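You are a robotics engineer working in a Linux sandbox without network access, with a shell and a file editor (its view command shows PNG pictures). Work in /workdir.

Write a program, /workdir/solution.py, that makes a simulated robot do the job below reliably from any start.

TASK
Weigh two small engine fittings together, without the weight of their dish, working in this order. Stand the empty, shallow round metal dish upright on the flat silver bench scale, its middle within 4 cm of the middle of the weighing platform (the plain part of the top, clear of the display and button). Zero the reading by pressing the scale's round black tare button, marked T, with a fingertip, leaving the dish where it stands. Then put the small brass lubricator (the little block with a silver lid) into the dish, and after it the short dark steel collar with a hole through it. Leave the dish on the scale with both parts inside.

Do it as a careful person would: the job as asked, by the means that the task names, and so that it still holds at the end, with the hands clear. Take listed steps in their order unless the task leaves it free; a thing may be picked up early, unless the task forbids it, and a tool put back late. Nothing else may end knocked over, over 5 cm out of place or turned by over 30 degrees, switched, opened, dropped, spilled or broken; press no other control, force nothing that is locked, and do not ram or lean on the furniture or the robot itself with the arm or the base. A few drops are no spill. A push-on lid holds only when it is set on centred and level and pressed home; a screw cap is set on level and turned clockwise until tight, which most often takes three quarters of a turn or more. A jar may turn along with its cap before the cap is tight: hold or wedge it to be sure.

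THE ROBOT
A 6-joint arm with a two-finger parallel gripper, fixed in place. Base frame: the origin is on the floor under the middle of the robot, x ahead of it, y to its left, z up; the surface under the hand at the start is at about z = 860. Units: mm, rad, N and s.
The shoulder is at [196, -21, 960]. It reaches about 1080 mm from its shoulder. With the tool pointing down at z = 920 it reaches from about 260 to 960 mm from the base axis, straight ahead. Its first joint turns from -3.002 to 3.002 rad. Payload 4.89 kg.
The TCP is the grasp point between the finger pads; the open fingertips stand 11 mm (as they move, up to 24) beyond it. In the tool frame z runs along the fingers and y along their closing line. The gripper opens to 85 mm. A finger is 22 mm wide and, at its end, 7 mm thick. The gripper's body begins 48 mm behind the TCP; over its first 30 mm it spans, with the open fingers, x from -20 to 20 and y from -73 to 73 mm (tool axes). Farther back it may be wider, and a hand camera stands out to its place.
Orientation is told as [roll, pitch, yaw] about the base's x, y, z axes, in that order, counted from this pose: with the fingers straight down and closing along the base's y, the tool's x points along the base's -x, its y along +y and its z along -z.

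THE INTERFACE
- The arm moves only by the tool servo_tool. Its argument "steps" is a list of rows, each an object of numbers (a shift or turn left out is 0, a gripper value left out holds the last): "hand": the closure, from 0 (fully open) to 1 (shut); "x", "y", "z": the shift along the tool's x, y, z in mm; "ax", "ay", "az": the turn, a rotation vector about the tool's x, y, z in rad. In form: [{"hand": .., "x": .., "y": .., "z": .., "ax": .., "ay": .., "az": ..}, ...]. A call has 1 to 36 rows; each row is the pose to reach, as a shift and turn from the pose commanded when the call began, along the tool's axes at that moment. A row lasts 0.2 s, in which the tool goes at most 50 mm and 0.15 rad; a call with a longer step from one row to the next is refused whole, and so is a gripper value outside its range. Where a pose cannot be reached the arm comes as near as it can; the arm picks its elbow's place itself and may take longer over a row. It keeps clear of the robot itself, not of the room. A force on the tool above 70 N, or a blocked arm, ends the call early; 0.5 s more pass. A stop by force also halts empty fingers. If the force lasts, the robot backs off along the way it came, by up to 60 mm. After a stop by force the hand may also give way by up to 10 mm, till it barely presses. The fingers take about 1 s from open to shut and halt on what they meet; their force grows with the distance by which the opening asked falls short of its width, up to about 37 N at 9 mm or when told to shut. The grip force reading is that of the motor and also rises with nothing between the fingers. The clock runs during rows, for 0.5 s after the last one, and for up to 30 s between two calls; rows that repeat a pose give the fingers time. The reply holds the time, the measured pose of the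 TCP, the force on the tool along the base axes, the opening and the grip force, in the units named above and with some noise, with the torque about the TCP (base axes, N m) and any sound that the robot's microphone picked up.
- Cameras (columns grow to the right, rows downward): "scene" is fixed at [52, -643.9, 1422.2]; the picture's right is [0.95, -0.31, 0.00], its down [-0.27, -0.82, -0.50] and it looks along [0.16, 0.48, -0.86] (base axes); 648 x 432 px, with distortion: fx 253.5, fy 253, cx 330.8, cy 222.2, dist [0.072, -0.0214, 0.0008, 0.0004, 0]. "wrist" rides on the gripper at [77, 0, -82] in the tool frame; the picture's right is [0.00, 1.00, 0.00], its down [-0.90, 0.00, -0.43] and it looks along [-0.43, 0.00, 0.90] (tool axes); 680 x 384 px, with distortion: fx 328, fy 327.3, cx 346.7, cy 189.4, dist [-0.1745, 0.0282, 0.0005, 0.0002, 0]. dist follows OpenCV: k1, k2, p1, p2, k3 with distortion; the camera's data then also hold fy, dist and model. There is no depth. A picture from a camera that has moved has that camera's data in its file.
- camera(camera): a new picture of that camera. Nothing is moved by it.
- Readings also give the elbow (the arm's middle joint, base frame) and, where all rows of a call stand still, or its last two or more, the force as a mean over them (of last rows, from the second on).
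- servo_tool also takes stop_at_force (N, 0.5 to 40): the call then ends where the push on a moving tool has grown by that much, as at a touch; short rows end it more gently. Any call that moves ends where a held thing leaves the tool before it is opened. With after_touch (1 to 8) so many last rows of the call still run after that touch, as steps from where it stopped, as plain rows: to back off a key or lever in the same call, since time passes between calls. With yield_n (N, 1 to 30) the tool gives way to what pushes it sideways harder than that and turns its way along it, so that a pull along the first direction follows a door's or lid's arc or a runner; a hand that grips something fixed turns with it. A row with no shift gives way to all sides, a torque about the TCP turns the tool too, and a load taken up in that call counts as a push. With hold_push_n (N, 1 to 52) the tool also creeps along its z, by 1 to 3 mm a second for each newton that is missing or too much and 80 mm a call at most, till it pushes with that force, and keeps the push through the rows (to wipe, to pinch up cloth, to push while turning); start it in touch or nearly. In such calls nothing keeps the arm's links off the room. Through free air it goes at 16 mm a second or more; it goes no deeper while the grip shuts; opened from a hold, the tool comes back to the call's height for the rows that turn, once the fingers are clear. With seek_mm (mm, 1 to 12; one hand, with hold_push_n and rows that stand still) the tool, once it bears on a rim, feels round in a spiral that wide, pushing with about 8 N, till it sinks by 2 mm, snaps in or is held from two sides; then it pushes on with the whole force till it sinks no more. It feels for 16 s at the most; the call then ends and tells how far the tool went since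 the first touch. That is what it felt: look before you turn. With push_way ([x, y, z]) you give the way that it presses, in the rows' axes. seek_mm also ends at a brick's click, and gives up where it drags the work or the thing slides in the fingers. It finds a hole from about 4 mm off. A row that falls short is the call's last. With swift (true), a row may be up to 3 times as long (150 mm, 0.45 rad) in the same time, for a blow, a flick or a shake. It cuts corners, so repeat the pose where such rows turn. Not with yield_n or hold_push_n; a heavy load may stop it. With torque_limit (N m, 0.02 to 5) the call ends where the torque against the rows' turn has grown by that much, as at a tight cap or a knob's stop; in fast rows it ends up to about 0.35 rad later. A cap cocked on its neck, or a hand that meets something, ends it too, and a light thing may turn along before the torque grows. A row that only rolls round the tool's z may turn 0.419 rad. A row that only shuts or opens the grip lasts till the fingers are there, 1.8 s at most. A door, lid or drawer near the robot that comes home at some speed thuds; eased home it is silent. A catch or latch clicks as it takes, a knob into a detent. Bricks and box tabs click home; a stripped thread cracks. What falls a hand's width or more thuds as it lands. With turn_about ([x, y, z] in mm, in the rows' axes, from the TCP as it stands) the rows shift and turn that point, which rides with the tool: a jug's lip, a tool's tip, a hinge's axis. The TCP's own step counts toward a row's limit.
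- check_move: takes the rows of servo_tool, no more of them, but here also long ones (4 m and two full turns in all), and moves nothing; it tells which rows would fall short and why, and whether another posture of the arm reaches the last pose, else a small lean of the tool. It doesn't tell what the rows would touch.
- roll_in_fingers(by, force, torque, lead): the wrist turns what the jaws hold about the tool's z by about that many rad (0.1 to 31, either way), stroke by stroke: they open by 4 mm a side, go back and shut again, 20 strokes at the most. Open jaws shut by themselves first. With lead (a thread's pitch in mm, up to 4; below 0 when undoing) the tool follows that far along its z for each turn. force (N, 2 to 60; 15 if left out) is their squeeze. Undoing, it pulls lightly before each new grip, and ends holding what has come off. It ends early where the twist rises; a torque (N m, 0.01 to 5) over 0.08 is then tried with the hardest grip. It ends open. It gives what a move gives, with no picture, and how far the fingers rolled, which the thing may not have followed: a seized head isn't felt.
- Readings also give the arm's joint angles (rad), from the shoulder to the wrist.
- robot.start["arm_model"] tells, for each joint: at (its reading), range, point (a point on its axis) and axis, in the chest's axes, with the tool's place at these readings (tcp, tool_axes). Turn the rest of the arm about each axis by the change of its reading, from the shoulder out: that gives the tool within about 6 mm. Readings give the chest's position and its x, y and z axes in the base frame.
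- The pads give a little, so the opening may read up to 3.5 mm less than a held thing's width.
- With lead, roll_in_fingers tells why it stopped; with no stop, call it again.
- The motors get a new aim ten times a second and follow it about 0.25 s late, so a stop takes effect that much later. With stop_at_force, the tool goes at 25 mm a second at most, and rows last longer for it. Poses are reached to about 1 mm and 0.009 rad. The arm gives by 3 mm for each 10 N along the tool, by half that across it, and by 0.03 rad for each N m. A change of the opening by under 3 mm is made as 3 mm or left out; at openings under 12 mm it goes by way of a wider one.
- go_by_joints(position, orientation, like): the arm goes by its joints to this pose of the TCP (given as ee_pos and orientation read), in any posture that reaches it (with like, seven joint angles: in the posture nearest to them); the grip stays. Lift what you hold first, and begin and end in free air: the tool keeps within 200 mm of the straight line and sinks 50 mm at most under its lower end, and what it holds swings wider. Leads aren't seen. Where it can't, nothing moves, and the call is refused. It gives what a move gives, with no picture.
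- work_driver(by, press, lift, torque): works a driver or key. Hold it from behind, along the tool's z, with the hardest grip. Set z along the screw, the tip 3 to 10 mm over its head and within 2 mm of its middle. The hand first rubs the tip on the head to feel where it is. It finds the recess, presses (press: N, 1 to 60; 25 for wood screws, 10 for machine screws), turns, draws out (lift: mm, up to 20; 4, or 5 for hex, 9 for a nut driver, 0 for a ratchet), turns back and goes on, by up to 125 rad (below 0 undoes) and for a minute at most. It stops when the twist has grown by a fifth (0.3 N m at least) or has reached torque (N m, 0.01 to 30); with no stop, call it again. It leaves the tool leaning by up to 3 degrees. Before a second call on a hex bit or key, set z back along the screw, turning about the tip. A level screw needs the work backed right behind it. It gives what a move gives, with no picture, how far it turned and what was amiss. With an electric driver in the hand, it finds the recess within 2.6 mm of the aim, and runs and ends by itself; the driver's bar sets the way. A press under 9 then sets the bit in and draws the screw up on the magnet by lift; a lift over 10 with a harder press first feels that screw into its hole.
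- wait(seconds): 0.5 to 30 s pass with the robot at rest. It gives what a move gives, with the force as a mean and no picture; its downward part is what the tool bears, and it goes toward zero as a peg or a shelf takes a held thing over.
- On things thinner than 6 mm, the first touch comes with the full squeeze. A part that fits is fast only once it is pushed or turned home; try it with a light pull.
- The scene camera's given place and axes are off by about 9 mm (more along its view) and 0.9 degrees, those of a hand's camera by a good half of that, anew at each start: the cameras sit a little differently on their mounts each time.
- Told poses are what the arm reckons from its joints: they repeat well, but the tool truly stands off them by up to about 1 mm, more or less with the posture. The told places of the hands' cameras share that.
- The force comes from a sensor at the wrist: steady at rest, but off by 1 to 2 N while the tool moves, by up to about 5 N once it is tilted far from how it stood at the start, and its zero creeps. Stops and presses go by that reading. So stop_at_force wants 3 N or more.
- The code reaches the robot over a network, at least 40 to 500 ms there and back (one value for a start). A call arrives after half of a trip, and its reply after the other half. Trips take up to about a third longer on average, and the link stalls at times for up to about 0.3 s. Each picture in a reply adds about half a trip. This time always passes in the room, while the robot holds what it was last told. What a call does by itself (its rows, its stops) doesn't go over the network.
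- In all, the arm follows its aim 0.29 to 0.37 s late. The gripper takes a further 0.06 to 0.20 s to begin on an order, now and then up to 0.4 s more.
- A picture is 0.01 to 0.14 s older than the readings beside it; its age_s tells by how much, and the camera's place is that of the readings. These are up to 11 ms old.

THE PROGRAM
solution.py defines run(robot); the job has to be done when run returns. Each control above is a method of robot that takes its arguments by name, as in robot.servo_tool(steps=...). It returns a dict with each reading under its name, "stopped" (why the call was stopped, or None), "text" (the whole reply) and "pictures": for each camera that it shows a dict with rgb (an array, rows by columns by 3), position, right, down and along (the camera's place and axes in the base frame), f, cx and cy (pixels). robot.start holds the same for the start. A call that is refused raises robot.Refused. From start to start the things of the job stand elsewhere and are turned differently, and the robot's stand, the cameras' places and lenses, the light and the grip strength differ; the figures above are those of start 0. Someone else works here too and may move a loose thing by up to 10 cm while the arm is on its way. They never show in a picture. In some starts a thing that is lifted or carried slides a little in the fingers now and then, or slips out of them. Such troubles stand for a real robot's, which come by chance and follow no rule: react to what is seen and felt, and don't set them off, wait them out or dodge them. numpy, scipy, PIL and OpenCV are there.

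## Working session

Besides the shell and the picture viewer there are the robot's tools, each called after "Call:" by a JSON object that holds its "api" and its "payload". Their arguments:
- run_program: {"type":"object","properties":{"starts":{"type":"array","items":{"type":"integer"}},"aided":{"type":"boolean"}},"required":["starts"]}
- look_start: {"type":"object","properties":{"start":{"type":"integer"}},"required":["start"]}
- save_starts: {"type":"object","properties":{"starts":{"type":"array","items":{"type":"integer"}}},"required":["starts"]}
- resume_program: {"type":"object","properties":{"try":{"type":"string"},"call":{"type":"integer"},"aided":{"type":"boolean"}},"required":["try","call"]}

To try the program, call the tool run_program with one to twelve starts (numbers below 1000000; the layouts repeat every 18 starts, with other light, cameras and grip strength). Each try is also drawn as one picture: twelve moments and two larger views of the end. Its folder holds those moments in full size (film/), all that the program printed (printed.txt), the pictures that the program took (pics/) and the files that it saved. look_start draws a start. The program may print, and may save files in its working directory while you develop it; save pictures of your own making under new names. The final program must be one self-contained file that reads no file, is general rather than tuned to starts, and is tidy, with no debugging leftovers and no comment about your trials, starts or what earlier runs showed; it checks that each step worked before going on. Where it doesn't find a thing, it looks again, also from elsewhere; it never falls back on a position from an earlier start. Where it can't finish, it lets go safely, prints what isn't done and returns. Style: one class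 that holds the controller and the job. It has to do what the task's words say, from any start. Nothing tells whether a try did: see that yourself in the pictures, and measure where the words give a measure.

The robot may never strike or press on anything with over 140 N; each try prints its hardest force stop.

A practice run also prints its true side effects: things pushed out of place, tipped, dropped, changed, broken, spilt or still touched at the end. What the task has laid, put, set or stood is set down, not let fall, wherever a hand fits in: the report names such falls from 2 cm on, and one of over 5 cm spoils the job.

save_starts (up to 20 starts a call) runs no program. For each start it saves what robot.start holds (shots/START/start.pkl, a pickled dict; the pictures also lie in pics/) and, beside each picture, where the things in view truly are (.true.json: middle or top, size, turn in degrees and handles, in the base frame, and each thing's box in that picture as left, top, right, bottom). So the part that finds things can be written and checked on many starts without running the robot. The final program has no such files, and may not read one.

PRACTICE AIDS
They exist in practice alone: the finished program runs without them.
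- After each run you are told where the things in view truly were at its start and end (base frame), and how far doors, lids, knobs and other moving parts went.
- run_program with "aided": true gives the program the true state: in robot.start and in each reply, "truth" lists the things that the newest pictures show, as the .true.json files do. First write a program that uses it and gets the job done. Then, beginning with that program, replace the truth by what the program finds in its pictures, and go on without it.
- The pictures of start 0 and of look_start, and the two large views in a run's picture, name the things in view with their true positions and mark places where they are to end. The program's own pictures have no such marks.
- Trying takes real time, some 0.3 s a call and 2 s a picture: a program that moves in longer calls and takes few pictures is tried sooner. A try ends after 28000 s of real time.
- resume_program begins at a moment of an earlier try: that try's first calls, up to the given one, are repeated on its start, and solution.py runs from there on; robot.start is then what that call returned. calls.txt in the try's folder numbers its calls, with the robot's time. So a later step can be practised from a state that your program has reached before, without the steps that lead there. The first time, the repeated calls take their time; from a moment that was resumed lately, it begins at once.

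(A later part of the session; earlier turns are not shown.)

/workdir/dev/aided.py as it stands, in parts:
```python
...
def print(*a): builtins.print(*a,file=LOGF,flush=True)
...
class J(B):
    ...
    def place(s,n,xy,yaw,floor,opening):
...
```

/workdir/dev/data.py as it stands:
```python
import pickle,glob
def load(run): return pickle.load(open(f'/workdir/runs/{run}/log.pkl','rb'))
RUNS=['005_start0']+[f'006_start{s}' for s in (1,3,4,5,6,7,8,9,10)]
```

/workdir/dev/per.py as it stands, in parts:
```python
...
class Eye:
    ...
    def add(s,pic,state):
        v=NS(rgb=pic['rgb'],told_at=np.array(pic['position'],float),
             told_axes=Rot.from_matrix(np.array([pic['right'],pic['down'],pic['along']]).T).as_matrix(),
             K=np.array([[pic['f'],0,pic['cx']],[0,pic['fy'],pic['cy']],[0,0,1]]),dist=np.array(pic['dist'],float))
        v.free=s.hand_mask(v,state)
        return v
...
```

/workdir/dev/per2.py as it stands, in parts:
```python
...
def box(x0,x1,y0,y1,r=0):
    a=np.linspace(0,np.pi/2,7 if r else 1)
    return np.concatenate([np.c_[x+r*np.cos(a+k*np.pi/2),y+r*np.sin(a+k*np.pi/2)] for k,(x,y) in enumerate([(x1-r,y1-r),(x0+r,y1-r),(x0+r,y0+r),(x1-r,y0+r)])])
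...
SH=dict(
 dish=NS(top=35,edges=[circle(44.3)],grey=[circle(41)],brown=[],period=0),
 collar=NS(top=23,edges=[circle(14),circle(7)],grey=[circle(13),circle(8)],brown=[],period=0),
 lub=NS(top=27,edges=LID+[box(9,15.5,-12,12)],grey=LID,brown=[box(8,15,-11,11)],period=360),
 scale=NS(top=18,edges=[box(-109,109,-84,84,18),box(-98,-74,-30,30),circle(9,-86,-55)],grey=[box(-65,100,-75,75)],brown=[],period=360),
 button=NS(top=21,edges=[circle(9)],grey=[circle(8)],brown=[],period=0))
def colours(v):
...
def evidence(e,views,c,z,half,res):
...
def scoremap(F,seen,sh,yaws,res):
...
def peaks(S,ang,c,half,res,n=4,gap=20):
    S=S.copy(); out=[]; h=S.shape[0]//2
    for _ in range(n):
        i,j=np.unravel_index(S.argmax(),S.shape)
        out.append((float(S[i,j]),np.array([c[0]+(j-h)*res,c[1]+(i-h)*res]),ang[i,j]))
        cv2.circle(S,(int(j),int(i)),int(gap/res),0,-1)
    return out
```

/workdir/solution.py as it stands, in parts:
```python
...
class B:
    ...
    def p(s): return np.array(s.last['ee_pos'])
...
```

View /workdir/dev/a.png

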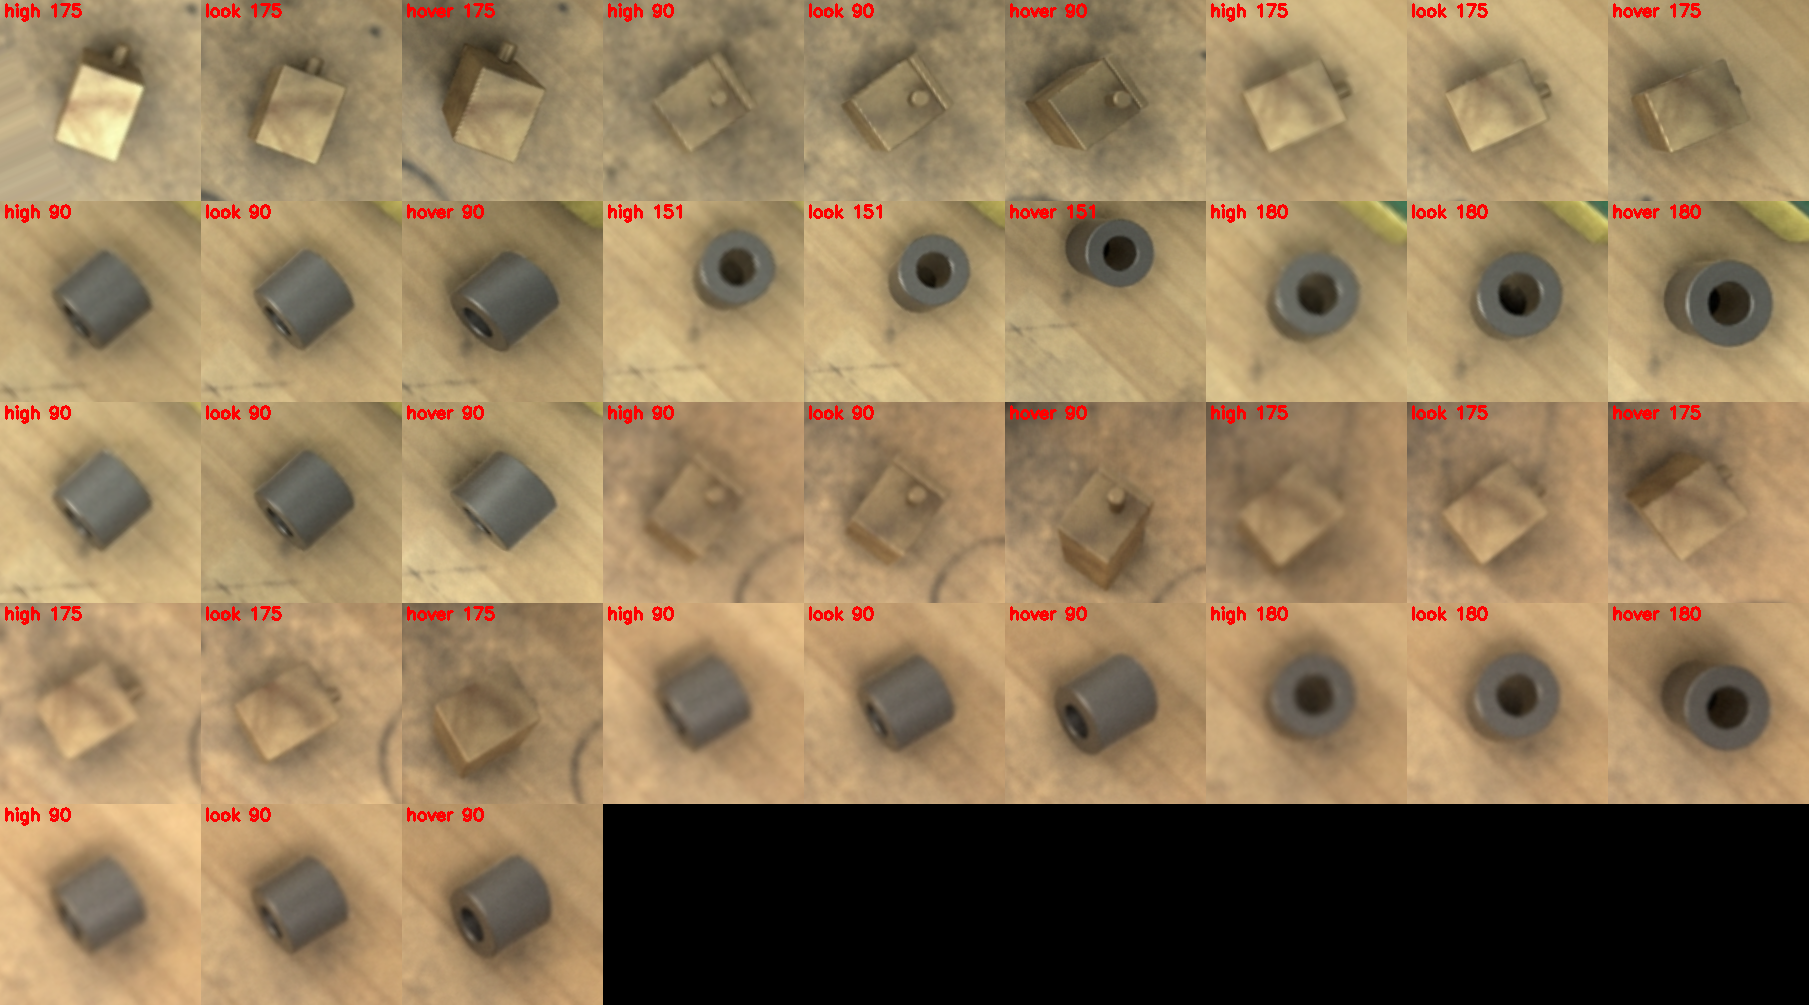

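```bash
cd /workdir/dev; cat > t3.py <<'E'
from data import *
import per2
from per2 import *
import pickle,time,sys
M=pickle.load(open('mounts.pkl','rb'))
np.set_printoptions(suppress=True,precision=1,linewidth=170)
SH['lubx']=NS(top=29,edges=[box(-14.5,14.5,-12,12)],grey=[],brown=[box(-20,20,-18,18)],period=180)
SH['colx']=NS(top=14,edges=[box(-12.5,12.5,-14,14)],grey=[box(-10,10,-11,11)],brown=[],period=180)
for eps in (0.035,0.02):
  per2.EPS=eps
  for r in ('007_start11','007_start14'):
    L=load(r); e=Eye(); e.mount=M[r]
    for i,l in enumerate(L):
        w=l['tag'].split(' ',1)
        if w[0]!='high': continue
        t=l['truth'][w[1]]
        if t['tilt']<20 or t['tilt']==180 or t['tilt']==151: continue
        k='lubx' if 'lub' in w[1] else 'colx'; sh=SH[k]; tc=np.array(t['centre'][:2])
        V=[e.add(q['pic'],q['state']) for q in L[i:i+3]]
        for v in V: colours(v)
        o=[]
        for vs in ([V[0]],[V[1]],[V[2]],V[:2],V[1:]):
            F,seen=evidence(e,vs,tc,860+sh.top,150,0.75)
            S,ang=scoremap(F,seen,sh,np.radians(np.arange(0,180,7.5)),0.75)
            P=peaks(S,ang,tc,150,0.75)
            hit=[p for p in P if np.linalg.norm(p[1]-tc)<10]; fp=[p for p in P if np.linalg.norm(p[1]-tc)>=10]
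            o.append((f"{hit[0][0]:.2f} e{np.linalg.norm(hit[0][1]-tc):.1f} a{(np.degrees(hit[0][2])-t['yaw'])%180:3.0f}" if hit else 'MISS')+f" fp{fp[0][0]:.2f}")
        print(eps,k,t['tilt'],' | '.join(o))
E
time python3 t3.py
```

```text
0.035 lubx 175 0.73 e4.5 a 92 fp0.29 | 0.79 e5.2 a 92 fp0.30 | 0.72 e6.0 a 92 fp0.28 | 0.77 e5.2 a 92 fp0.30 | 0.72 e5.3 a 92 fp0.30
0.035 lubx 90 0.64 e0.8 a 88 fp0.27 | 0.66 e2.7 a 88 fp0.35 | 0.61 e2.2 a 88 fp0.54 | 0.64 e0.8 a 88 fp0.25 | 0.60 e2.2 a 88 fp0.38
0.035 lubx 175 0.72 e4.4 a 92 fp0.32 | 0.68 e4.4 a 92 fp0.34 | 0.51 e3.4 a 92 fp0.33 | 0.69 e4.4 a 92 fp0.28 | 0.57 e3.4 a 92 fp0.30
0.035 colx 90 0.58 e2.1 a  2 fp0.37 | 0.61 e3.8 a 92 fp0.38 | 0.56 e5.7 a 85 fp0.40 | 0.59 e3.8 a 92 fp0.37 | 0.51 e5.0 a 85 fp0.38
0.035 colx 90 0.56 e3.2 a177 fp0.38 | 0.61 e4.8 a 87 fp0.40 | 0.67 e3.8 a 87 fp0.26 | 0.58 e4.8 a 87 fp0.38 | 0.58 e4.4 a 87 fp0.40
0.035 lubx 90 0.45 e0.8 a 92 fp0.28 | 0.52 e0.0 a 92 fp0.27 | 0.50 e0.8 a 92 fp0.30 | 0.49 e0.0 a 92 fp0.26 | 0.50 e0.8 a 92 fp0.25
0.035 lubx 175 0.56 e6.5 a 90 fp0.28 | 0.69 e4.8 a 90 fp0.32 | 0.55 e5.9 a 90 fp0.32 | 0.65 e5.4 a 90 fp0.29 | 0.61 e5.9 a 90 fp0.30
0.035 lubx 175 0.61 e5.0 a 90 fp0.27 | 0.57 e5.7 a 90 fp0.27 | 0.49 e5.0 a 90 fp0.28 | 0.58 e5.7 a 90 fp0.23 | 0.52 e5.0 a 90 fp0.23
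0.035 colx 90 0.52 e1.7 a  1 fp0.33 | 0.57 e4.0 a 91 fp0.37 | 0.57 e6.0 a  1 fp0.44 | 0.53 e4.0 a 91 fp0.32 | 0.51 e6.0 a  1 fp0.38
0.035 colx 90 0.50 e2.7 a 92 fp0.23 | 0.57 e3.4 a 92 fp0.27 | 0.58 e5.4 a 92 fp0.30 | 0.55 e2.7 a 92 fp0.25 | 0.51 e4.4 a 92 fp0.28
0.02 lubx 175 0.75 e4.5 a 92 fp0.34 | 0.82 e5.2 a 92 fp0.37 | 0.77 e6.0 a 92 fp0.37 | 0.80 e5.2 a 92 fp0.37 | 0.76 e6.0 a 92 fp0.37
0.02 lubx 90 0.71 e0.8 a 88 fp0.33 | 0.72 e2.7 a 88 fp0.43 | 0.67 e2.2 a 88 fp0.60 | 0.71 e0.8 a 88 fp0.31 | 0.67 e2.2 a 88 fp0.42
0.02 lubx 175 0.78 e4.4 a 92 fp0.36 | 0.73 e4.4 a 92 fp0.39 | 0.57 e3.4 a 92 fp0.36 | 0.75 e4.4 a 92 fp0.34 | 0.62 e3.4 a 92 fp0.35
0.02 colx 90 0.64 e2.1 a  2 fp0.40 | 0.67 e3.8 a 92 fp0.38 | 0.62 e5.7 a 85 fp0.43 | 0.65 e3.8 a 92 fp0.38 | 0.57 e5.4 a 85 fp0.38
0.02 colx 90 0.64 e3.2 a177 fp0.41 | 0.68 e4.8 a 87 fp0.40 | 0.72 e3.8 a 87 fp0.30 | 0.65 e4.8 a 87 fp0.39 | 0.65 e4.4 a 87 fp0.40
0.02 lubx 90 0.55 e0.8 a 92 fp0.42 | 0.62 e0.0 a 92 fp0.39 | 0.57 e0.8 a 92 fp0.37 | 0.59 e0.0 a 92 fp0.33 | 0.59 e0.0 a 92 fp0.31
0.02 lubx 175 0.64 e6.5 a 90 fp0.34 | 0.75 e4.8 a 90 fp0.38 | 0.63 e5.9 a 90 fp0.39 | 0.72 e5.9 a 90 fp0.34 | 0.68 e5.9 a 90 fp0.37
0.02 lubx 175 0.70 e5.0 a 90 fp0.33 | 0.65 e5.7 a 90 fp0.35 | 0.57 e5.0 a 90 fp0.36 | 0.67 e5.7 a 90 fp0.30 | 0.60 e5.0 a 90 fp0.29
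0.02 colx 90 0.61 e1.7 a  1 fp0.37 | 0.65 e4.0 a 91 fp0.39 | 0.65 e7.1 a  1 fp0.47 | 0.61 e3.4 a 91 fp0.35 | 0.59 e6.0 a  1 fp0.41
0.02 colx 90 0.60 e2.7 a 92 fp0.28 | 0.65 e2.7 a 92 fp0.32 | 0.64 e5.4 a 92 fp0.34 | 0.63 e2.7 a 92 fp0.30 | 0.57 e4.4 a 92 fp0.33
real	1m23.819s
user	1m23.799s
sys	0m0.357s
```

Create /workdir/solution.py:
```python
"""Weigh the brass lubricator and the steel collar together in a tared dish.

Everything is found with the wrist camera. Its pictures are redrawn as plan views at the height
of a thing's top, where that top has its true size and shape, and matched with a drawing of it.
Lengths are in mm, angles in rad and places in the base frame. The hand's own frame has x along
its heading (the way its camera looks) and y along the closing line of the fingers.
"""
from types import SimpleNamespace as Record

import cv2
import numpy as np
from scipy.ndimage import distance_transform_edt, gaussian_filter1d, map_coordinates
from scipy.optimize import least_squares
from scipy.sparse import coo_matrix
from scipy.sparse.csgraph import dijkstra
from scipy.spatial.transform import Rotation


def unit(angle):
    return np.array([np.cos(angle), np.sin(angle)])


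def bearing(xy):
    return np.arctan2(xy[1], xy[0])


def wrapped(angle):
    return (angle + np.pi) % (2 * np.pi) - np.pi


def distance(a, b):
    return np.linalg.norm(np.subtract(a, b), axis=-1)


def turned(points, angle):
    return np.asarray(points, float) @ np.array([unit(angle), unit(angle + np.pi / 2)])


def circle(radius, x=0, y=0):
    return radius * unit(np.linspace(0, 2 * np.pi, 48, endpoint=False)).T + (x, y)


def box(x0, x1, y0, y1, rounding=0):
    arc = rounding * unit(np.linspace(0, np.pi / 2, 7 if rounding else 1)).T
    x0, x1, y0, y1 = x0 + rounding, x1 - rounding, y0 + rounding, y1 - rounding
    corners = [(x1, y1), (x0, y1), (x0, y0), (x1, y0)]
    return np.concatenate([turned(arc, k * np.pi / 2) + c for k, c in enumerate(corners)])


def drawing(height, edges, grey=(), brown=(), period=0.0, foot=None, width=0, grain=0.75,
            good=0.5, upright=True):
    """A thing's top as seen from above.

    edges are its lines, grey and brown its areas of bare steel and of brass, period is the turn
    after which it looks the same (0 if round), foot the room it takes, width what the jaws hold,
    grain the pixel size for matching and good the score from which a match counts.
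    """
    radius = max(distance(line, 0).max() for line in edges)
    return Record(height=height, edges=edges, grey=grey, brown=brown, period=period,
                  foot=edges[0] if foot is None else foot, width=width, grain=grain, good=good,
                  upright=upright, radius=radius)


SCALE, BUTTON, DISH, LUBRICATOR, COLLAR = "scale", "tare button", "dish", "lubricator", "collar"

# In the scale's frame x runs from its display to its back; in the lubricator's, towards its pipe.
PAN_AT, DISPLAY_AT, BUTTON_AT = (18, 0), (-86, 0), (-86, -55)
LID = [box(-14, -5, -12, 8.8), box(-2, 6, -12, 8)]
DRAWINGS = {
    SCALE: [drawing(18, [box(-109, 109, -84, 84, 18), box(-98, -74, -30, 30),
                         circle(9, *BUTTON_AT)],
                    grey=[box(-65, 100, -75, 75)], period=2 * np.pi, grain=1.7, good=0.55)],
    BUTTON: [drawing(3, [circle(9)], grey=[circle(8)], grain=0.5, good=0.65)],
    DISH: [drawing(35, [circle(44.3)], grey=[circle(41)], width=5, grain=0.9, good=0.52)],
    LUBRICATOR: [
        drawing(27, LID + [box(9, 15.5, -12, 12)], grey=LID, brown=[box(8, 15, -11, 11)],
                period=2 * np.pi, foot=box(-15, 23, -12, 12), width=24, good=0.48),
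        drawing(28, [box(-14.5, 14.5, -12.2, 12.2)], brown=[box(-16, 16, -14, 14)],
                period=np.pi, foot=box(-16, 16, -14, 14), width=28, good=0.42, upright=False)],
    COLLAR: [
        drawing(23, [circle(14), circle(7)], grey=[circle(13), circle(8)], width=28, good=0.56),
        drawing(14, [box(-14, 14, -14, 14)], grey=[box(-11, 11, -11, 11)],
                period=np.pi / 2, width=28, good=0.42, upright=False)],
}

BENCH = 860.0                       # heights of the bench, the scale's top and the dish on it
PLATFORM = BENCH + DRAWINGS[SCALE][0].height
DISH_FLOOR = PLATFORM + 4
DISH_RIM = PLATFORM + DRAWINGS[DISH][0].height
DISH_WALL, DISH_FLARE = 42.5, 0.085  # the wall's radius where it is pinched, and its slope
CENTRED = 22                        # the dish may stand this far from the platform's middle

TRAVEL = BENCH + 160                # height of the TCP for close looks and for empty travel
REACH = (300, 940)                  # distances from the base axis at which things are taken
FULL_OPENING = 85.0
TRIES = 8

# Stations for looking over the bench: distance from the base axis, bearing in degrees, height.
SURVEY = [(480, -58, 1150), (480, -35, 1150), (480, -12, 1150),
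          (680, -12, 1110), (680, -32, 1110), (680, -52, 1110)]
WIDE_SURVEY = ([(430, angle, 1190) for angle in range(-72, 29, 25)]
               + [(700, angle, 1130) for angle in range(18, -73, -18)])
MAP_CENTRE, MAP_HALF, MAP_CELL = np.array([500.0, -350.0]), 650, 2.5


class Weighing:
    """The controller and the job."""

    def __init__(self, robot):
        self.robot = robot
        self.state = robot.start
        self.mount = np.zeros(6)    # how the wrist camera sits off its told pose: shift and turn
        self.bare = None            # map of where the bench top is free
        self.places = {}            # where each thing was last seen or let go
        self.slipped = set()        # things that left the fingers and may have toppled
        self.held = None
        self.scale = self.dish = self.reading = None
        self.contents = {}

    # ------------------------------------------------------------------ the job

    def run(self):
        steps = [("stand the dish on the scale", self.centre_dish),
                 ("zero the reading", self.tare),
                 ("put the lubricator into the dish", lambda: self.load(LUBRICATOR)),
                 ("put the collar into the dish", lambda: self.load(COLLAR))]
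        try:
            self.prepare()
            while steps:
                steps[0][1]()
                print("Done:", steps.pop(0)[0])
        except (RuntimeError, self.robot.Refused) as trouble:
            self.let_go_safely()
            print(f"Not done: {'; '.join(name for name, _ in steps)} ({trouble})")

    def prepare(self):
        """Look over the bench, calibrate the camera on it and note where the things are."""
        views = [self.make_view(self.state["pictures"]["wrist"])] + self.survey(SURVEY)
        if not self.calibrate(views):
            views += self.survey(WIDE_SURVEY)
            if not self.calibrate(views):
                raise RuntimeError("the bench top can't be made out")
        self.update_map(views)
        for name in (SCALE, DISH, LUBRICATOR, COLLAR):
            for xy in self.candidates(name, views, MAP_CENTRE, MAP_HALF)[:1]:
                self.places[name] = xy
        self.inspect()

    def inspect(self):
        """Look at the scale: its place, its reading, the dish on it and the parts in that."""
        self.scale = self.find(SCALE)
        view = self.scale.view
        self.reading = self.read_display(view)
        self.dish = self.recognise(DISH, view, self.on_scale(PAN_AT), 70, [PLATFORM])
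        if self.dish:
            self.places[DISH] = self.dish.xy
            for name, part in self.contents.items():
                seen = self.recognise(name, view, self.dish.xy, 32, [DISH_FLOOR])
                self.contents[name] = seen or part
                self.places[name] = self.contents[name].xy

    def centre_dish(self):
        """See to it that the dish stands in the middle of the platform."""
        for _ in range(TRIES):
            if self.dish and distance(self.dish.xy, self.on_scale(PAN_AT)) < CENTRED:
                return
            if self.pick(self.find(DISH)) and self.stand_on_scale():
                self.inspect()
        raise RuntimeError("the dish isn't on the middle of the platform")

    def tare(self):
        for force in (10, 14, 22, 32):
            pressed = self.press_button(force)
            self.inspect()
            self.centre_dish()
            if pressed and self.shows_zero(self.reading):
                return
        raise RuntimeError("the display doesn't show zero")

    def load(self, name):
        """Put a part into the dish, and see that the scale has taken its weight."""
        before = self.reading
        for _ in range(TRIES):
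            part = self.find(name)
            if not self.lies_well(part):
                part = self.put_into_dish() if self.pick(part) else None
            if part:
                self.contents[name] = part
                self.inspect()
                self.centre_dish()
                if self.differs(before, self.reading):
                    return
                del self.contents[name]
        raise RuntimeError(f"the {name} isn't in the dish")

    def on_scale(self, spot):
        return self.scale.xy + turned(spot, self.scale.yaw)

    def lies_well(self, part):
        """Whether a part is in the dish already, with room left for what is to follow."""
        if distance(part.xy, self.dish.xy) > 32:
            return False
        return part.name == COLLAR or self.spot_beside(part).gap > 0

    # ------------------------------------------------------------------ handling

    def pick(self, thing):
        """Take a thing that has just been found, and lift it. False if that didn't work."""
        grasp = min(self.grasps(thing), key=lambda g: g.cost)
        hover = thing.base + 90
        self.move([*grasp.xy, hover], grasp.yaw, grasp.lean, opening=grasp.opening)
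        view = self.snap()
        if not self.still_there(thing, view, 22, 0.8):
            return False
        thing = self.refine(thing, [thing.view, view], np.arange(-20, 21, 2), 14)
        grasp = min(self.grasps(thing), key=lambda g: abs(g.yaw - grasp.yaw)
                    + distance(g.xy, grasp.xy) / 100)
        depth = 15 if thing.name == DISH else 6 if thing.drawing.upright else 4
        height = thing.base + depth + self.tip_reach(thing.drawing.width)
        self.move([*grasp.xy, thing.base + 72], grasp.yaw, grasp.lean)
        self.move([*grasp.xy, height], grasp.yaw, grasp.lean, step=4, touch=5)
        if self.tcp[2] > height + 6:
            return False
        if thing.drawing.upright and not self.still_there(thing, self.snap(), 6, 0.55):
            return False

        self.grip(0)
        width = self.state["grip_width"]
        if width < 1.5 or abs(width - thing.drawing.width) > (4 if thing.drawing.upright else 12):
            self.grip(grasp.opening)
            return False
        offset = turned(thing.xy - self.tcp[:2], -self.yaw)
        if thing.name != DISH:
            offset[1] = 0
        self.held = Record(thing=thing, offset=offset, turn=thing.yaw - self.yaw, width=width,
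                           drop=self.tcp[2] - thing.base, lean=grasp.lean, yaw=self.yaw)
        lift = max(self.carry_height(thing.xy), thing.base + 20) + self.held.drop
        self.move([*self.tcp[:2], lift], lean=grasp.lean, step=15)
        return self.still_held()

    def grasps(self, thing):
        """The ways to take a thing; the cheapest has room for the fingers and the camera."""
        ahead, shape = bearing(thing.xy), thing.drawing
        if thing.name == DISH:
            opening = 30
            ways = [(thing.xy + DISH_WALL * unit(yaw + side * np.pi / 2), yaw, -side * DISH_FLARE)
                    for yaw in ahead + np.arange(-6, 7) * np.pi / 12 for side in (1, -1)]
        else:
            opening = shape.width + (14 if shape.upright else 22)
            pitch = min(shape.period, np.pi) or np.pi / 12
            ways = [(thing.xy, ahead + wrapped(yaw - ahead), 0.0)
                    for yaw in thing.yaw + np.arange(0, 2 * np.pi, pitch)]
        room = self.room_around(thing)
        finger = box(-11, 11, opening / 2, opening / 2 + 14)
        options = []
        for xy, yaw, lean in ways:
            twist = abs(yaw - ahead)
            fingers = self.on_map(room, xy + turned(np.vstack([finger, -finger]), yaw)).min()
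            camera = self.on_map(room, xy + turned([(-80, 0)], yaw)).min()
            cost = (2 * twist - min(fingers, 14) + 0.1 * max(50 - camera, 0) * (1 - np.cos(twist))
                    + 100 * (twist > 2.4) + max(distance(xy, 0) - REACH[1] + 40, 0))
            options.append(Record(xy=xy, yaw=yaw, lean=lean, opening=opening, cost=cost))
        return options

    def still_held(self):
        """Whether the held thing is still in the fingers; if not, note where it was lost."""
        if self.state["grip_width"] > max(1.5, self.held.width - 10):
            return True
        name = self.held.thing.name
        print(f"The {name} slipped out of the fingers")
        self.places[name] = self.tcp[:2] + turned(self.held.offset, self.yaw)
        self.slipped.add(name)
        self.held = None
        return False

    def carry_height(self, xy):
        """Height for the underside of a carried thing: low, but over the rim near the dish."""
        low = BENCH + 40
        if self.held.thing.name == DISH:
            return low
        return np.interp(distance(xy, self.dish.xy), [95, 140], [DISH_RIM + 14, low])

    def carry(self, goal, yaw):
        """Bring the held thing over goal, by way of bare bench. False if it was lost."""
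        held = self.held
        start = self.tcp[:2] + turned(held.offset, self.yaw)
        route = self.route(start, goal)
        floor = np.linspace(self.tcp[2] - held.drop, BENCH, len(route))
        poses = [[*(xy - turned(held.offset, a)), max(self.carry_height(xy), z) + held.drop,
                  a, held.lean]
                 for xy, z, a in zip(route, floor, np.linspace(self.yaw, yaw, len(route)))]
        self.follow(poses, step=26)
        return self.still_held()

    def set_down(self, xy, floor):
        """Lower the held thing at xy till it touches the floor there, and let it go."""
        held = self.held
        over = [*(xy - turned(held.offset, self.yaw)), self.tcp[2]]
        self.move(over, lean=held.lean, step=10)
        if self.still_held():
            self.move([*over[:2], floor + held.drop - 5], lean=held.lean, step=1.7, touch=4)
        if not (self.held and self.still_held()):
            return False
        if not -3.5 < self.tcp[2] - held.drop - floor < 14:
            self.move(over, lean=held.lean, step=10)
            self.still_held()
            return False
        self.places[held.thing.name] = xy
        self.release()
        return True

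    def release(self):
        held, self.held = self.held, None
        self.grip(held.width + (14 if held.thing.name == DISH else 7))
        self.move(self.tcp + (0, 0, 45), lean=held.lean, step=12)

    def put_back(self):
        """Return the held thing to where it was taken."""
        thing = self.held.thing
        if self.carry(thing.xy, self.held.yaw) and not self.set_down(thing.xy, thing.base):
            if self.held:
                raise RuntimeError(f"there is no place to set the {thing.name} down")

    def stand_on_scale(self):
        """Set the held dish on the platform. False if it was lost on the way."""
        pan = self.on_scale(PAN_AT)
        if not self.carry(pan, bearing(pan)):
            return False
        if self.still_there(self.scale, self.snap(), 12, 0.6):
            self.set_down(pan, PLATFORM)
        if self.held:
            self.put_back()
        return True

    def put_into_dish(self):
        """Set the held part in the dish. Gives it as it then lies, or None."""
        held, ahead = self.held, bearing(self.dish.xy)
        if held.thing.name == LUBRICATOR:
            yaw = ahead + np.copysign(np.pi / 2, self.yaw - ahead)
            offset = 15 * unit(yaw + held.turn)
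        else:
            offset = self.spot_beside(self.contents[LUBRICATOR]).offset
            ways = [wrapped(bearing(offset) - ahead + half) for half in (0, np.pi)]
            yaw = ahead + min(ways, key=lambda a: abs(ahead + a - self.yaw) + 9 * (abs(a) > 2))
        if not self.carry(self.dish.xy + offset, yaw):
            return None
        dish = self.still_there(self.dish, self.snap(), 10, 0.7)
        if dish and self.set_down(dish.xy + offset, DISH_FLOOR):
            return Record(name=held.thing.name, drawing=held.thing.drawing,
                          xy=dish.xy + offset, yaw=yaw + held.turn)
        if self.held:
            self.put_back()
            self.inspect()
            self.centre_dish()
        return None

    def spot_beside(self, part):
        """The place in the dish where the collar and the fingers best clear a part and the wall."""
        foot = (part.xy - self.dish.xy + turned(part.drawing.foot, part.yaw)).astype(np.float32)
        spots = []
        for angle in np.arange(0, 2 * np.pi, np.pi / 36):
            for out in np.arange(14, 23.1, 0.5):
                discs = turned([(out, 0), (out, 22), (out, -22)], angle)
                gaps = [-cv2.pointPolygonTest(foot, tuple(centre), True) - radius
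                        for centre, radius in zip(discs, (14, 11, 11))]
                gap = min(*gaps, 22 - out)
                spots.append(Record(offset=discs[0], gap=gap, merit=gap + 0.1 * min(gaps[1:])))
        return max(spots, key=lambda spot: spot.merit)

    def press_button(self, force):
        """Press the tare button with the shut fingertips. False if it wasn't there."""
        xy = self.on_scale(BUTTON_AT)
        top = PLATFORM + DRAWINGS[BUTTON][0].height + self.tip_reach(0)
        self.travel([*xy, top + 45], bearing(xy), opening=0)
        button = self.recognise(BUTTON, self.snap(), xy, 12, [PLATFORM])
        if not button:
            return False
        self.move([*button.xy, top + 7], step=5, touch=5)
        touched = not self.move([*button.xy, top - 4 - force / 2], step=1, touch=force)
        self.move([*button.xy, top + 45], step=20)
        return touched

    def let_go_safely(self):
        """Set down whatever is held right where it is, and take the hand clear."""
        try:
            if self.held:
                self.move([*self.tcp[:2], BENCH + self.held.drop - 5], lean=self.held.lean,
                          step=2, touch=4)
                self.release()
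            self.travel([*(self.tcp[:2] - 40 * unit(bearing(self.tcp))), TRAVEL], self.yaw)
        except (RuntimeError, self.robot.Refused) as trouble:
            print("The hand couldn't be taken clear:", trouble)

    # ------------------------------------------------------------------ motion

    @property
    def tcp(self):
        return np.array(self.state["ee_pos"], float)

    @property
    def yaw(self):
        ahead = bearing(self.tcp)
        return ahead + wrapped(self.state["orientation"][2] - ahead)

    @staticmethod
    def tool_axes(orientation):
        return Rotation.from_euler("xyz", orientation).as_matrix() @ np.diag([-1.0, 1.0, -1.0])

    @staticmethod
    def tip_reach(opening):
        """How far the fingertips stand beyond the TCP."""
        return 24 - 13 * (max(opening, 0) / FULL_OPENING) ** 2.2

    def grip(self, opening):
        self.state = self.robot.servo_tool(steps=[{"hand": 1 - opening / FULL_OPENING}] * 2)

    def move(self, xyz, yaw=None, lean=0.0, **options):
        return self.follow([[*xyz, self.yaw if yaw is None else yaw, lean]], **options)

    def travel(self, xyz, yaw, opening=FULL_OPENING):
        """Take the empty hand up, then across, then down to xyz."""
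        if self.tcp[2] < BENCH + 85:
            self.move([*self.tcp[:2], BENCH + 90], lean=self.state["orientation"][0], step=20)
        poses = []
        if self.tcp[2] < TRAVEL - 10:
            poses.append([*(self.tcp[:2] - 30 * unit(bearing(self.tcp))), TRAVEL, self.yaw, 0])
        if xyz[2] < TRAVEL - 10:
            poses.append([*xyz[:2], TRAVEL, yaw, 0])
        self.follow(poses + [[*xyz, yaw, 0]], opening=opening)

    def follow(self, poses, step=45, opening=None, touch=None):
        """Go through poses (x, y, z, yaw, lean), by step mm a row at most, easing in and out.

        With touch, the move ends at that force. True if it ran to its end.
        """
        path = np.array([[*self.tcp, self.yaw, self.state["orientation"][0]], *poses], float)
        legs = np.diff(path, axis=0)
        effort = np.max([distance(legs[:, :3], 0) / step, distance(legs[:, 3:], 0) / 0.135], 0)
        along = np.r_[0, np.cumsum(effort + 1e-9)]
        count = int(np.ceil(along[-1])) + 2
        pace = np.minimum(np.minimum(np.arange(1, count + 1), np.arange(count, 0, -1)), 3)
        marks = np.r_[np.cumsum(pace) / pace.sum(), 1] * along[-1]
        todo = np.array([np.interp(marks, along, column) for column in path.T]).T
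        options = {"stop_at_force": touch} if touch else {}
        while len(todo):
            axes, rows = self.tool_axes(self.state["orientation"]), []
            for *xyz, yaw, lean in todo[:36]:
                if abs(yaw - self.yaw) > 3:
                    break
                turn = Rotation.from_matrix(axes.T @ self.tool_axes([lean, 0, yaw])).as_rotvec()
                values = np.r_[axes.T @ (xyz - self.tcp), turn].tolist()
                rows.append(dict(zip(("x", "y", "z", "ax", "ay", "az"), values)))
                if opening is not None:
                    rows[-1]["hand"] = 1 - opening / FULL_OPENING
            self.state = self.robot.servo_tool(steps=rows, **options)
            if self.state["stopped"]:
                return False
            todo = todo[len(rows):]
        return True

    # ------------------------------------------------------------------ the map of the bench

    def update_map(self, views):
        """Enter what the views show of the bench top, where they show it well."""
        fields, weight = self.evidence(views, MAP_CENTRE, BENCH + 20, MAP_HALF, MAP_CELL)
        bare = fields[..., 3] > 0.5
        self.bare = bare if self.bare is None else np.where(weight > 0.6, bare, self.bare)

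    @staticmethod
    def cells(xy):
        return (np.asarray(xy) - MAP_CENTRE + MAP_HALF) / MAP_CELL

    def on_map(self, grid, points):
        return map_coordinates(grid, self.cells(points).T[::-1], order=1, mode="nearest")

    def room_around(self, thing):
        """For each cell of the map, the distance to the nearest thing other than this one."""
        free = cv2.morphologyEx(self.bare.astype(np.uint8), cv2.MORPH_CLOSE, np.ones((3, 3)))

        def fill(outline, value):
            cv2.fillPoly(free, [np.round(self.cells(outline)).astype(np.int32)], value)

        fill(self.on_scale(box(-116, 116, -91, 91, 18)), 1)
        fill(circle(thing.drawing.radius + 8, *thing.xy), 1)
        for name in (DISH, LUBRICATOR, COLLAR):
            if name != thing.name and name in self.places:
                fill(circle(DRAWINGS[name][0].radius + 1, *self.places[name]), 0)
        return distance_transform_edt(free) * MAP_CELL

    def route(self, start, goal):
        """A smooth way for the held thing that keeps off other things and the bench's edge."""
        if distance(start, goal) < 60:
            return np.linspace(start, goal, 10)
        stride, thing = 4, self.held.thing
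        room = self.room_around(thing)[::stride, ::stride]
        cost = 1 + 30 * np.clip(1 - room / (thing.drawing.radius + 40), 0, 1).ravel() ** 2
        index = np.arange(room.size).reshape(room.shape)
        links = [(index[:, :-1], index[:, 1:], 1), (index[:-1], index[1:], 1),
                 (index[:-1, :-1], index[1:, 1:], 2 ** 0.5),
                 (index[:-1, 1:], index[1:, :-1], 2 ** 0.5)]
        a, b, length = np.hstack([[i.ravel(), j.ravel(), np.full(i.size, n)] for i, j, n in links])
        a, b = a.astype(int), b.astype(int)
        graph = coo_matrix((length * (cost[a] + cost[b]), (a, b)), (room.size, room.size))
        ends = np.clip(np.round(self.cells([start, goal]) / stride), 0, len(room) - 1).astype(int)
        first, last = index[ends[:, 1], ends[:, 0]]
        onward = dijkstra(graph, directed=False, indices=last, return_predecessors=True)[1]
        nodes = [first]
        while nodes[-1] != last:
            nodes.append(onward[nodes[-1]])
        way = np.array(np.divmod(nodes, len(room))[::-1], float).T * stride * MAP_CELL
        way = gaussian_filter1d(way + MAP_CENTRE - MAP_HALF, 2, axis=0, mode="nearest")
        return way + np.linspace(start - way[0], goal - way[-1], len(way))

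    # ------------------------------------------------------------------ finding things

    def survey(self, stations):
        views = []
        for out, angle, height in stations:
            self.travel([*(out * unit(np.radians(angle))), height], np.radians(angle))
            views.append(self.snap())
        return views

    def look_at(self, xy, height, beyond, twist=0.0):
        """A view from that height, with the TCP so far beyond xy along the hand's heading."""
        yaw = bearing(xy) + twist
        spot = xy + beyond * unit(yaw)
        farthest = 860 - 0.8 * (height - BENCH - 180)
        self.travel([*(spot * min(1, farthest / distance(spot, 0))), height], yaw)
        view = self.snap()
        self.update_map([view])
        return view

    def find(self, name):
        """Find a thing by a close look at one likely place after another."""
        for guess in self.guesses(name):
            if name == SCALE:
                view, bases = self.look_at(guess, BENCH + 180, -32), [BENCH]
            else:
                view, bases = self.look_at(guess, TRAVEL, 10), [BENCH, PLATFORM + 2]
            thing = self.recognise(name, view, guess, 110, bases)
            if thing:
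                self.places[name] = thing.xy
                return thing
        raise RuntimeError(f"the {name} can't be found")

    def guesses(self, name):
        """Likely places of a thing: the last known, those around it, then the whole bench."""
        if name in self.places:
            last = self.places[name]
            yield last
            views = [self.look_at(last, BENCH + 270, -20, twist) for twist in (0.5, -0.5)]
            yield from self.candidates(name, views, last, 260)
        for stations in (SURVEY, WIDE_SURVEY):
            yield from self.candidates(name, self.survey(stations), MAP_CENTRE, MAP_HALF)

    def drawings(self, name):
        return [shape for shape in DRAWINGS[name] if shape.upright or name in self.slipped]

    def candidates(self, name, views, centre, radius):
        """The places within reach where far views best match a thing."""
        bases = [BENCH, PLATFORM + 2] if name in self.slipped else [BENCH]
        found = [match for shape in self.drawings(name) for base in bases
                 for match in self.match(shape, views, centre, radius, base, 1.7 * shape.grain, 6)
                 if match.score > 0.55 * shape.good
                 and REACH[0] < distance(match.xy, 0) < REACH[1]]
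        places = []
        for match in sorted(found, key=lambda m: -m.score / m.drawing.good):
            if all(distance(match.xy, other) > 40 for other in places):
                places.append(match.xy)
        return places[:3]

    def recognise(self, name, view, centre, radius, bases):
        """The thing as a close view shows it near centre, on one of these heights, or None."""
        for shape in self.drawings(name):
            best = max((self.match(shape, [view], centre, radius, base, shape.grain)[0]
                        for base in bases), key=lambda match: match.score)
            best.name, best.view = name, view
            best = self.refine(best, [view], [0], 3)
            if best.score > shape.good:
                return best
        return None

    def refine(self, thing, views, rises, radius):
        """The best fine match near a known one; with two views, rises settles its height too."""
        shape = thing.drawing
        swing = np.linspace(-3, 3, 9) * shape.grain / shape.radius if shape.period else 0
        best = max((self.match(shape, views, thing.xy, radius, thing.base + rise,
                               0.66 * shape.grain, yaws=np.atleast_1d(thing.yaw + swing))[0]
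                    for rise in rises), key=lambda match: match.score)
        best.name, best.view, best.base = thing.name, views[-1], max(best.base, BENCH)
        return best

    def still_there(self, thing, view, radius, share):
        """The thing again, if a view in which the hand may hide part of it shows it in place."""
        again = self.refine(thing, [view], [0], radius)
        return again if again.score > share * thing.drawing.good else None

    def match(self, shape, views, centre, radius, base, cell, count=1, yaws=None):
        """The best matches of a drawing within radius of centre, for a thing standing on base."""
        if yaws is None:
            yaws = np.arange(0, shape.period or 1e-6, 3.5 * cell / shape.radius)
        fields, weight = self.evidence(views, centre, base + shape.height,
                                       radius + shape.radius + 3 * cell, cell)
        seen = (weight > 0).astype(np.float32)

        def total(layer, kernel):
            return cv2.filter2D(np.ascontiguousarray(layer), -1, kernel,
                                borderType=cv2.BORDER_CONSTANT)

        best, best_yaw = np.zeros_like(seen), np.full_like(seen, yaws[0])
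        for yaw in yaws:
            cosine, sine, lines, *areas = self.kernels(shape, yaw, cell)
            score = total(fields[..., 0], cosine) + total(fields[..., 1], sine)
            score /= np.maximum(total(seen, lines), 0.6)
            for layer, area in zip((2, 3), areas):
                if area.any():
                    score *= total(fields[..., layer], area) / np.maximum(total(seen, area), 0.6)
            best_yaw[score > best] = yaw
            best = np.maximum(best, score)
        offsets = self.grid(len(best) // 2 * cell, cell)
        best[distance(offsets, 0) > radius] = -1
        matches = []
        for _ in range(count):
            peak = np.unravel_index(best.argmax(), best.shape)
            matches.append(Record(drawing=shape, score=float(best[peak]), base=base,
                                  xy=centre + offsets[peak], yaw=float(best_yaw[peak])))
            best[distance(offsets, offsets[peak]) < 30] = -1
        return matches

    @staticmethod
    def kernels(shape, yaw, cell):
        """A drawing as filters: its lines' doubled directions, its lines and its two areas."""
        half = int(shape.radius / cell) + 3
        kernels = np.zeros((5, 2 * half + 1, 2 * half + 1), np.float32)
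        for line in shape.edges:
            corners = turned(line, yaw) / cell + half
            for start, run in zip(corners, np.roll(corners, -1, axis=0) - corners):
                length = distance(run, 0)
                count = int(2 * length) + 1
                points = start + np.outer((np.arange(count) + 0.5) / count, run)
                x, y = np.round(points).astype(int).T
                for kernel, value in zip(kernels, [*-unit(2 * bearing(run)), 1]):
                    np.add.at(kernel, (y, x), value * length / count)
        kernels[:3] /= kernels[2].sum()
        for kernel, area in zip(kernels[3:], (shape.grey, shape.brown)):
            if area:
                cv2.fillPoly(kernel, [np.round(turned(outline, yaw) / cell + half).astype(np.int32)
                                      for outline in area], 1.0)
                kernel /= kernel.sum()
        return kernels

    def evidence(self, views, centre, height, half, cell):
        """Edge directions, greyness and brownness in a level plane, as a mean over the views."""
        points = centre + self.grid(half, cell)
        fields, weights = 0, 0
        for view in views:
            layers, weight = self.plan_view(view, points, height)
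            dx, dy = (cv2.Sobel(layers[..., :3], -1, k, 1 - k, scale=1 / (8 * cell))
                      for k in (1, 0))
            xx, yy, xy = (cv2.GaussianBlur((a * b).mean(-1), (0, 0), max(0.6 / cell, 0.6))
                          for a, b in ((dx, dx), (dy, dy), (dx, dy)))
            strength = xx + yy + 0.033 ** 2
            fields += weight[..., None] * np.dstack([(xx - yy) / strength, 2 * xy / strength,
                                                     layers[..., 3:]])
            weights += weight
        return fields / (weights[..., None] + 1e-6), weights

    # ------------------------------------------------------------------ the display

    def read_display(self, view):
        """The display's ink, from 0 to 1, laid out as it is read."""
        across, up = np.meshgrid(np.arange(28, -28, -0.33), np.arange(11, -11, -0.33))
        points = self.on_scale(np.dstack([up, across]) + DISPLAY_AT)
        light = np.exp(self.plan_view(view, points, PLATFORM)[0][..., 1])
        paper, black = np.percentile(light, [75, 1])
        return np.clip((paper - light) / max(paper - black, 0.3 * paper), 0, 1)

    @staticmethod
    def shows_zero(reading):
        """Whether the reading is one digit and the unit, that digit a single tall ring."""
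        outlines, family = cv2.findContours((reading > 0.5).astype(np.uint8), cv2.RETR_CCOMP,
                                            cv2.CHAIN_APPROX_SIMPLE)
        boxes = [cv2.boundingRect(outline) for outline in outlines]
        signs = sorted((i for i, rect in enumerate(boxes)
                        if family[0, i, 3] < 0 and rect[2] * rect[3] > 100), key=boxes.__getitem__)
        if len(signs) != 2:
            return False
        _, _, width, height = boxes[signs[0]]
        holes = [rect for i, rect in enumerate(boxes) if family[0, i, 3] == signs[0]]
        return width < height and any(hole[3] > 0.5 * height for hole in holes)

    @staticmethod
    def differs(before, after):
        likeness = cv2.matchTemplate(np.pad(after, 6), before, cv2.TM_CCOEFF_NORMED)
        return likeness.max() < 0.9

    # ------------------------------------------------------------------ the camera

    def snap(self):
        return self.make_view(self.robot.camera(camera="wrist")["pictures"]["wrist"])

    def make_view(self, picture):
        """A picture with its camera's data, its pixels clear of the hand and its colour layers."""
        axes = np.array([picture["right"], picture["down"], picture["along"]]).T
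        view = Record(rgb=np.ascontiguousarray(picture["rgb"]),
                      position=np.array(picture["position"], float),
                      axes=Rotation.from_matrix(axes).as_matrix(),
                      lens=np.array([[picture["f"], 0, picture["cx"]],
                                     [0, picture["fy"], picture["cy"]], [0, 0, 1]]),
                      dist=np.array(picture["dist"], float))
        view.clear = self.clear_of_hand(view)

        # The dark grey hand is the reference for the white balance.
        light = np.log(cv2.GaussianBlur(view.rgb.astype(np.float32), (0, 0), 0.6) + 8)
        hand = light[(view.clear == 0) & (view.rgb.max(axis=2) < 100)]
        if len(hand):
            light -= np.median(hand - hand.mean(axis=1, keepdims=True), axis=0)
        red, green, blue = np.moveaxis(light, -1, 0)
        warmth = red - blue
        plain = np.clip(1.5 - abs(green - 0.55 * red - 0.45 * blue) / 0.08, 0, 1)
        grey = plain * np.interp(warmth, [-0.25, -0.15, 0.2, 0.32], [0, 1, 1, 0])
        brown = plain * np.interp(warmth, [0.18, 0.3], [0, 1])
        view.layers = np.dstack([light, grey, brown]).astype(np.float32)
        return view

    def clear_of_hand(self, view):
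        """A mask of the pixels that the fingers and their links leave free."""
        inner, tip = self.state["grip_width"] / 2, self.tip_reach(self.state["grip_width"])
        finger = [(inner, tip), (inner + 7, tip), (inner + 12, tip - 11), (inner + 12, tip - 38),
                  (inner, tip - 38)]
        links = [(inner, tip - 37), (inner + 29, tip - 41), (max(inner + 40, 66), -58),
                 (max(inner - 30, 0), -60)]
        axes = self.tool_axes(self.state["orientation"])
        clear = np.full(view.rgb.shape[:2], 255, np.uint8)
        for side in (1, -1):
            for part, half in ((finger, 11), (links, 14)):
                corners = np.array([(x, side * y, z) for y, z in part for x in (half, -half)])
                pixels = np.round(self.project(view, self.tcp + corners @ axes.T))
                cv2.fillConvexPoly(clear, cv2.convexHull(pixels.astype(np.int32)), 0)
        return cv2.erode(clear, np.ones((3, 3)), iterations=5 if self.mount.any() else 22)

    @staticmethod
    def camera_pose(view, mount):
        return (view.position + view.axes @ mount[:3],
                view.axes @ Rotation.from_rotvec(mount[3:]).as_matrix())

    def project(self, view, points):
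        position, axes = self.camera_pose(view, self.mount)
        x, y, depth = np.moveaxis((points - position) @ axes, -1, 0)
        x, y = (np.clip(value / np.maximum(depth, 1), -3, 3) for value in (x, y))
        k1, k2, p1, p2, k3 = view.dist
        r2 = np.minimum(x * x + y * y, 4)
        radial = 1 + r2 * (k1 + r2 * (k2 + r2 * k3))
        bent = np.stack([x * radial + 2 * p1 * x * y + p2 * (r2 + 2 * x * x),
                         y * radial + 2 * p2 * x * y + p1 * (r2 + 2 * y * y)], -1)
        return bent * np.diag(view.lens)[:2] + view.lens[:2, 2]

    @staticmethod
    def grid(half, cell):
        ticks = np.arange(-round(half / cell), round(half / cell) + 1) * cell
        return np.dstack(np.meshgrid(ticks, ticks))

    def plan_view(self, view, points, height):
        """A view's layers at these points of a level plane, and how finely it sees each."""
        points = np.dstack([points, np.full(points.shape[:2], height)])
        pixels = self.project(view, points).astype(np.float32)
        rays = points - self.camera_pose(view, self.mount)[0]
        weight = 1e5 * abs(rays[..., 2]) / distance(rays, 0) ** 3
        weight *= cv2.remap(view.clear, pixels, None, cv2.INTER_NEAREST) > 0
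        layers = cv2.remap(view.layers, pixels, None, cv2.INTER_LINEAR,
                           borderMode=cv2.BORDER_REPLICATE)
        return layers, weight.astype(np.float32)

    def calibrate(self, views):
        """Find the camera's mount for which the views agree on the marks of the bench top."""
        def on_bench(view, rays, mount):
            position, axes = self.camera_pose(view, mount)
            rays = rays @ axes.T
            return position[:2] + rays[:, :2] * (BENCH - position[2]) / rays[:, 2:]

        sift, marks, pairs = cv2.SIFT_create(900, contrastThreshold=0.01), [], []
        for view in views:
            wood = view.clear * (view.layers[..., 4] > 0.5)
            points, looks = sift.detectAndCompute(cv2.cvtColor(view.rgb, cv2.COLOR_RGB2GRAY), wood)
            if len(points) < 10:
                continue
            pixels = np.array([[point.pt] for point in points])
            rays = cv2.undistortPointsIter(pixels, view.lens, view.dist, None, None, (3, 30, 1e-7))
            rays = np.c_[rays[:, 0], np.ones(len(rays))]
            for other, other_rays, other_looks in marks:
                alike = [a for a, b in cv2.BFMatcher().knnMatch(looks, other_looks, k=2)
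                         if a.distance < 0.75 * b.distance]
                here = rays[[match.queryIdx for match in alike]]
                there = other_rays[[match.trainIdx for match in alike]]
                near = distance(on_bench(view, here, self.mount),
                                on_bench(other, there, self.mount)) < 30
                pairs.append((view, here[near], other, there[near]))
            marks.append((view, rays, looks))

        spread = np.array([3, 3, 6, 0.007, 0.007, 0.007])

        def misfit(mount):
            return np.concatenate([mount / spread] + [
                (on_bench(a, here, mount) - on_bench(b, there, mount)).ravel()
                for a, here, b, there in pairs])

        mount = least_squares(misfit, self.mount, loss="soft_l1", f_scale=4, x_scale=spread).x
        fit = least_squares(misfit, mount, loss="cauchy", f_scale=0.7, x_scale=spread)
        if np.sum(abs(fit.fun) < 1) < 200 or np.any(abs(fit.x) > 6 * spread):
            return False
        self.mount = fit.x
        return True


def run(robot):
    Weighing(robot).run()
```

```text
Existing file was successfully overwritten at /workdir/solution.py
```

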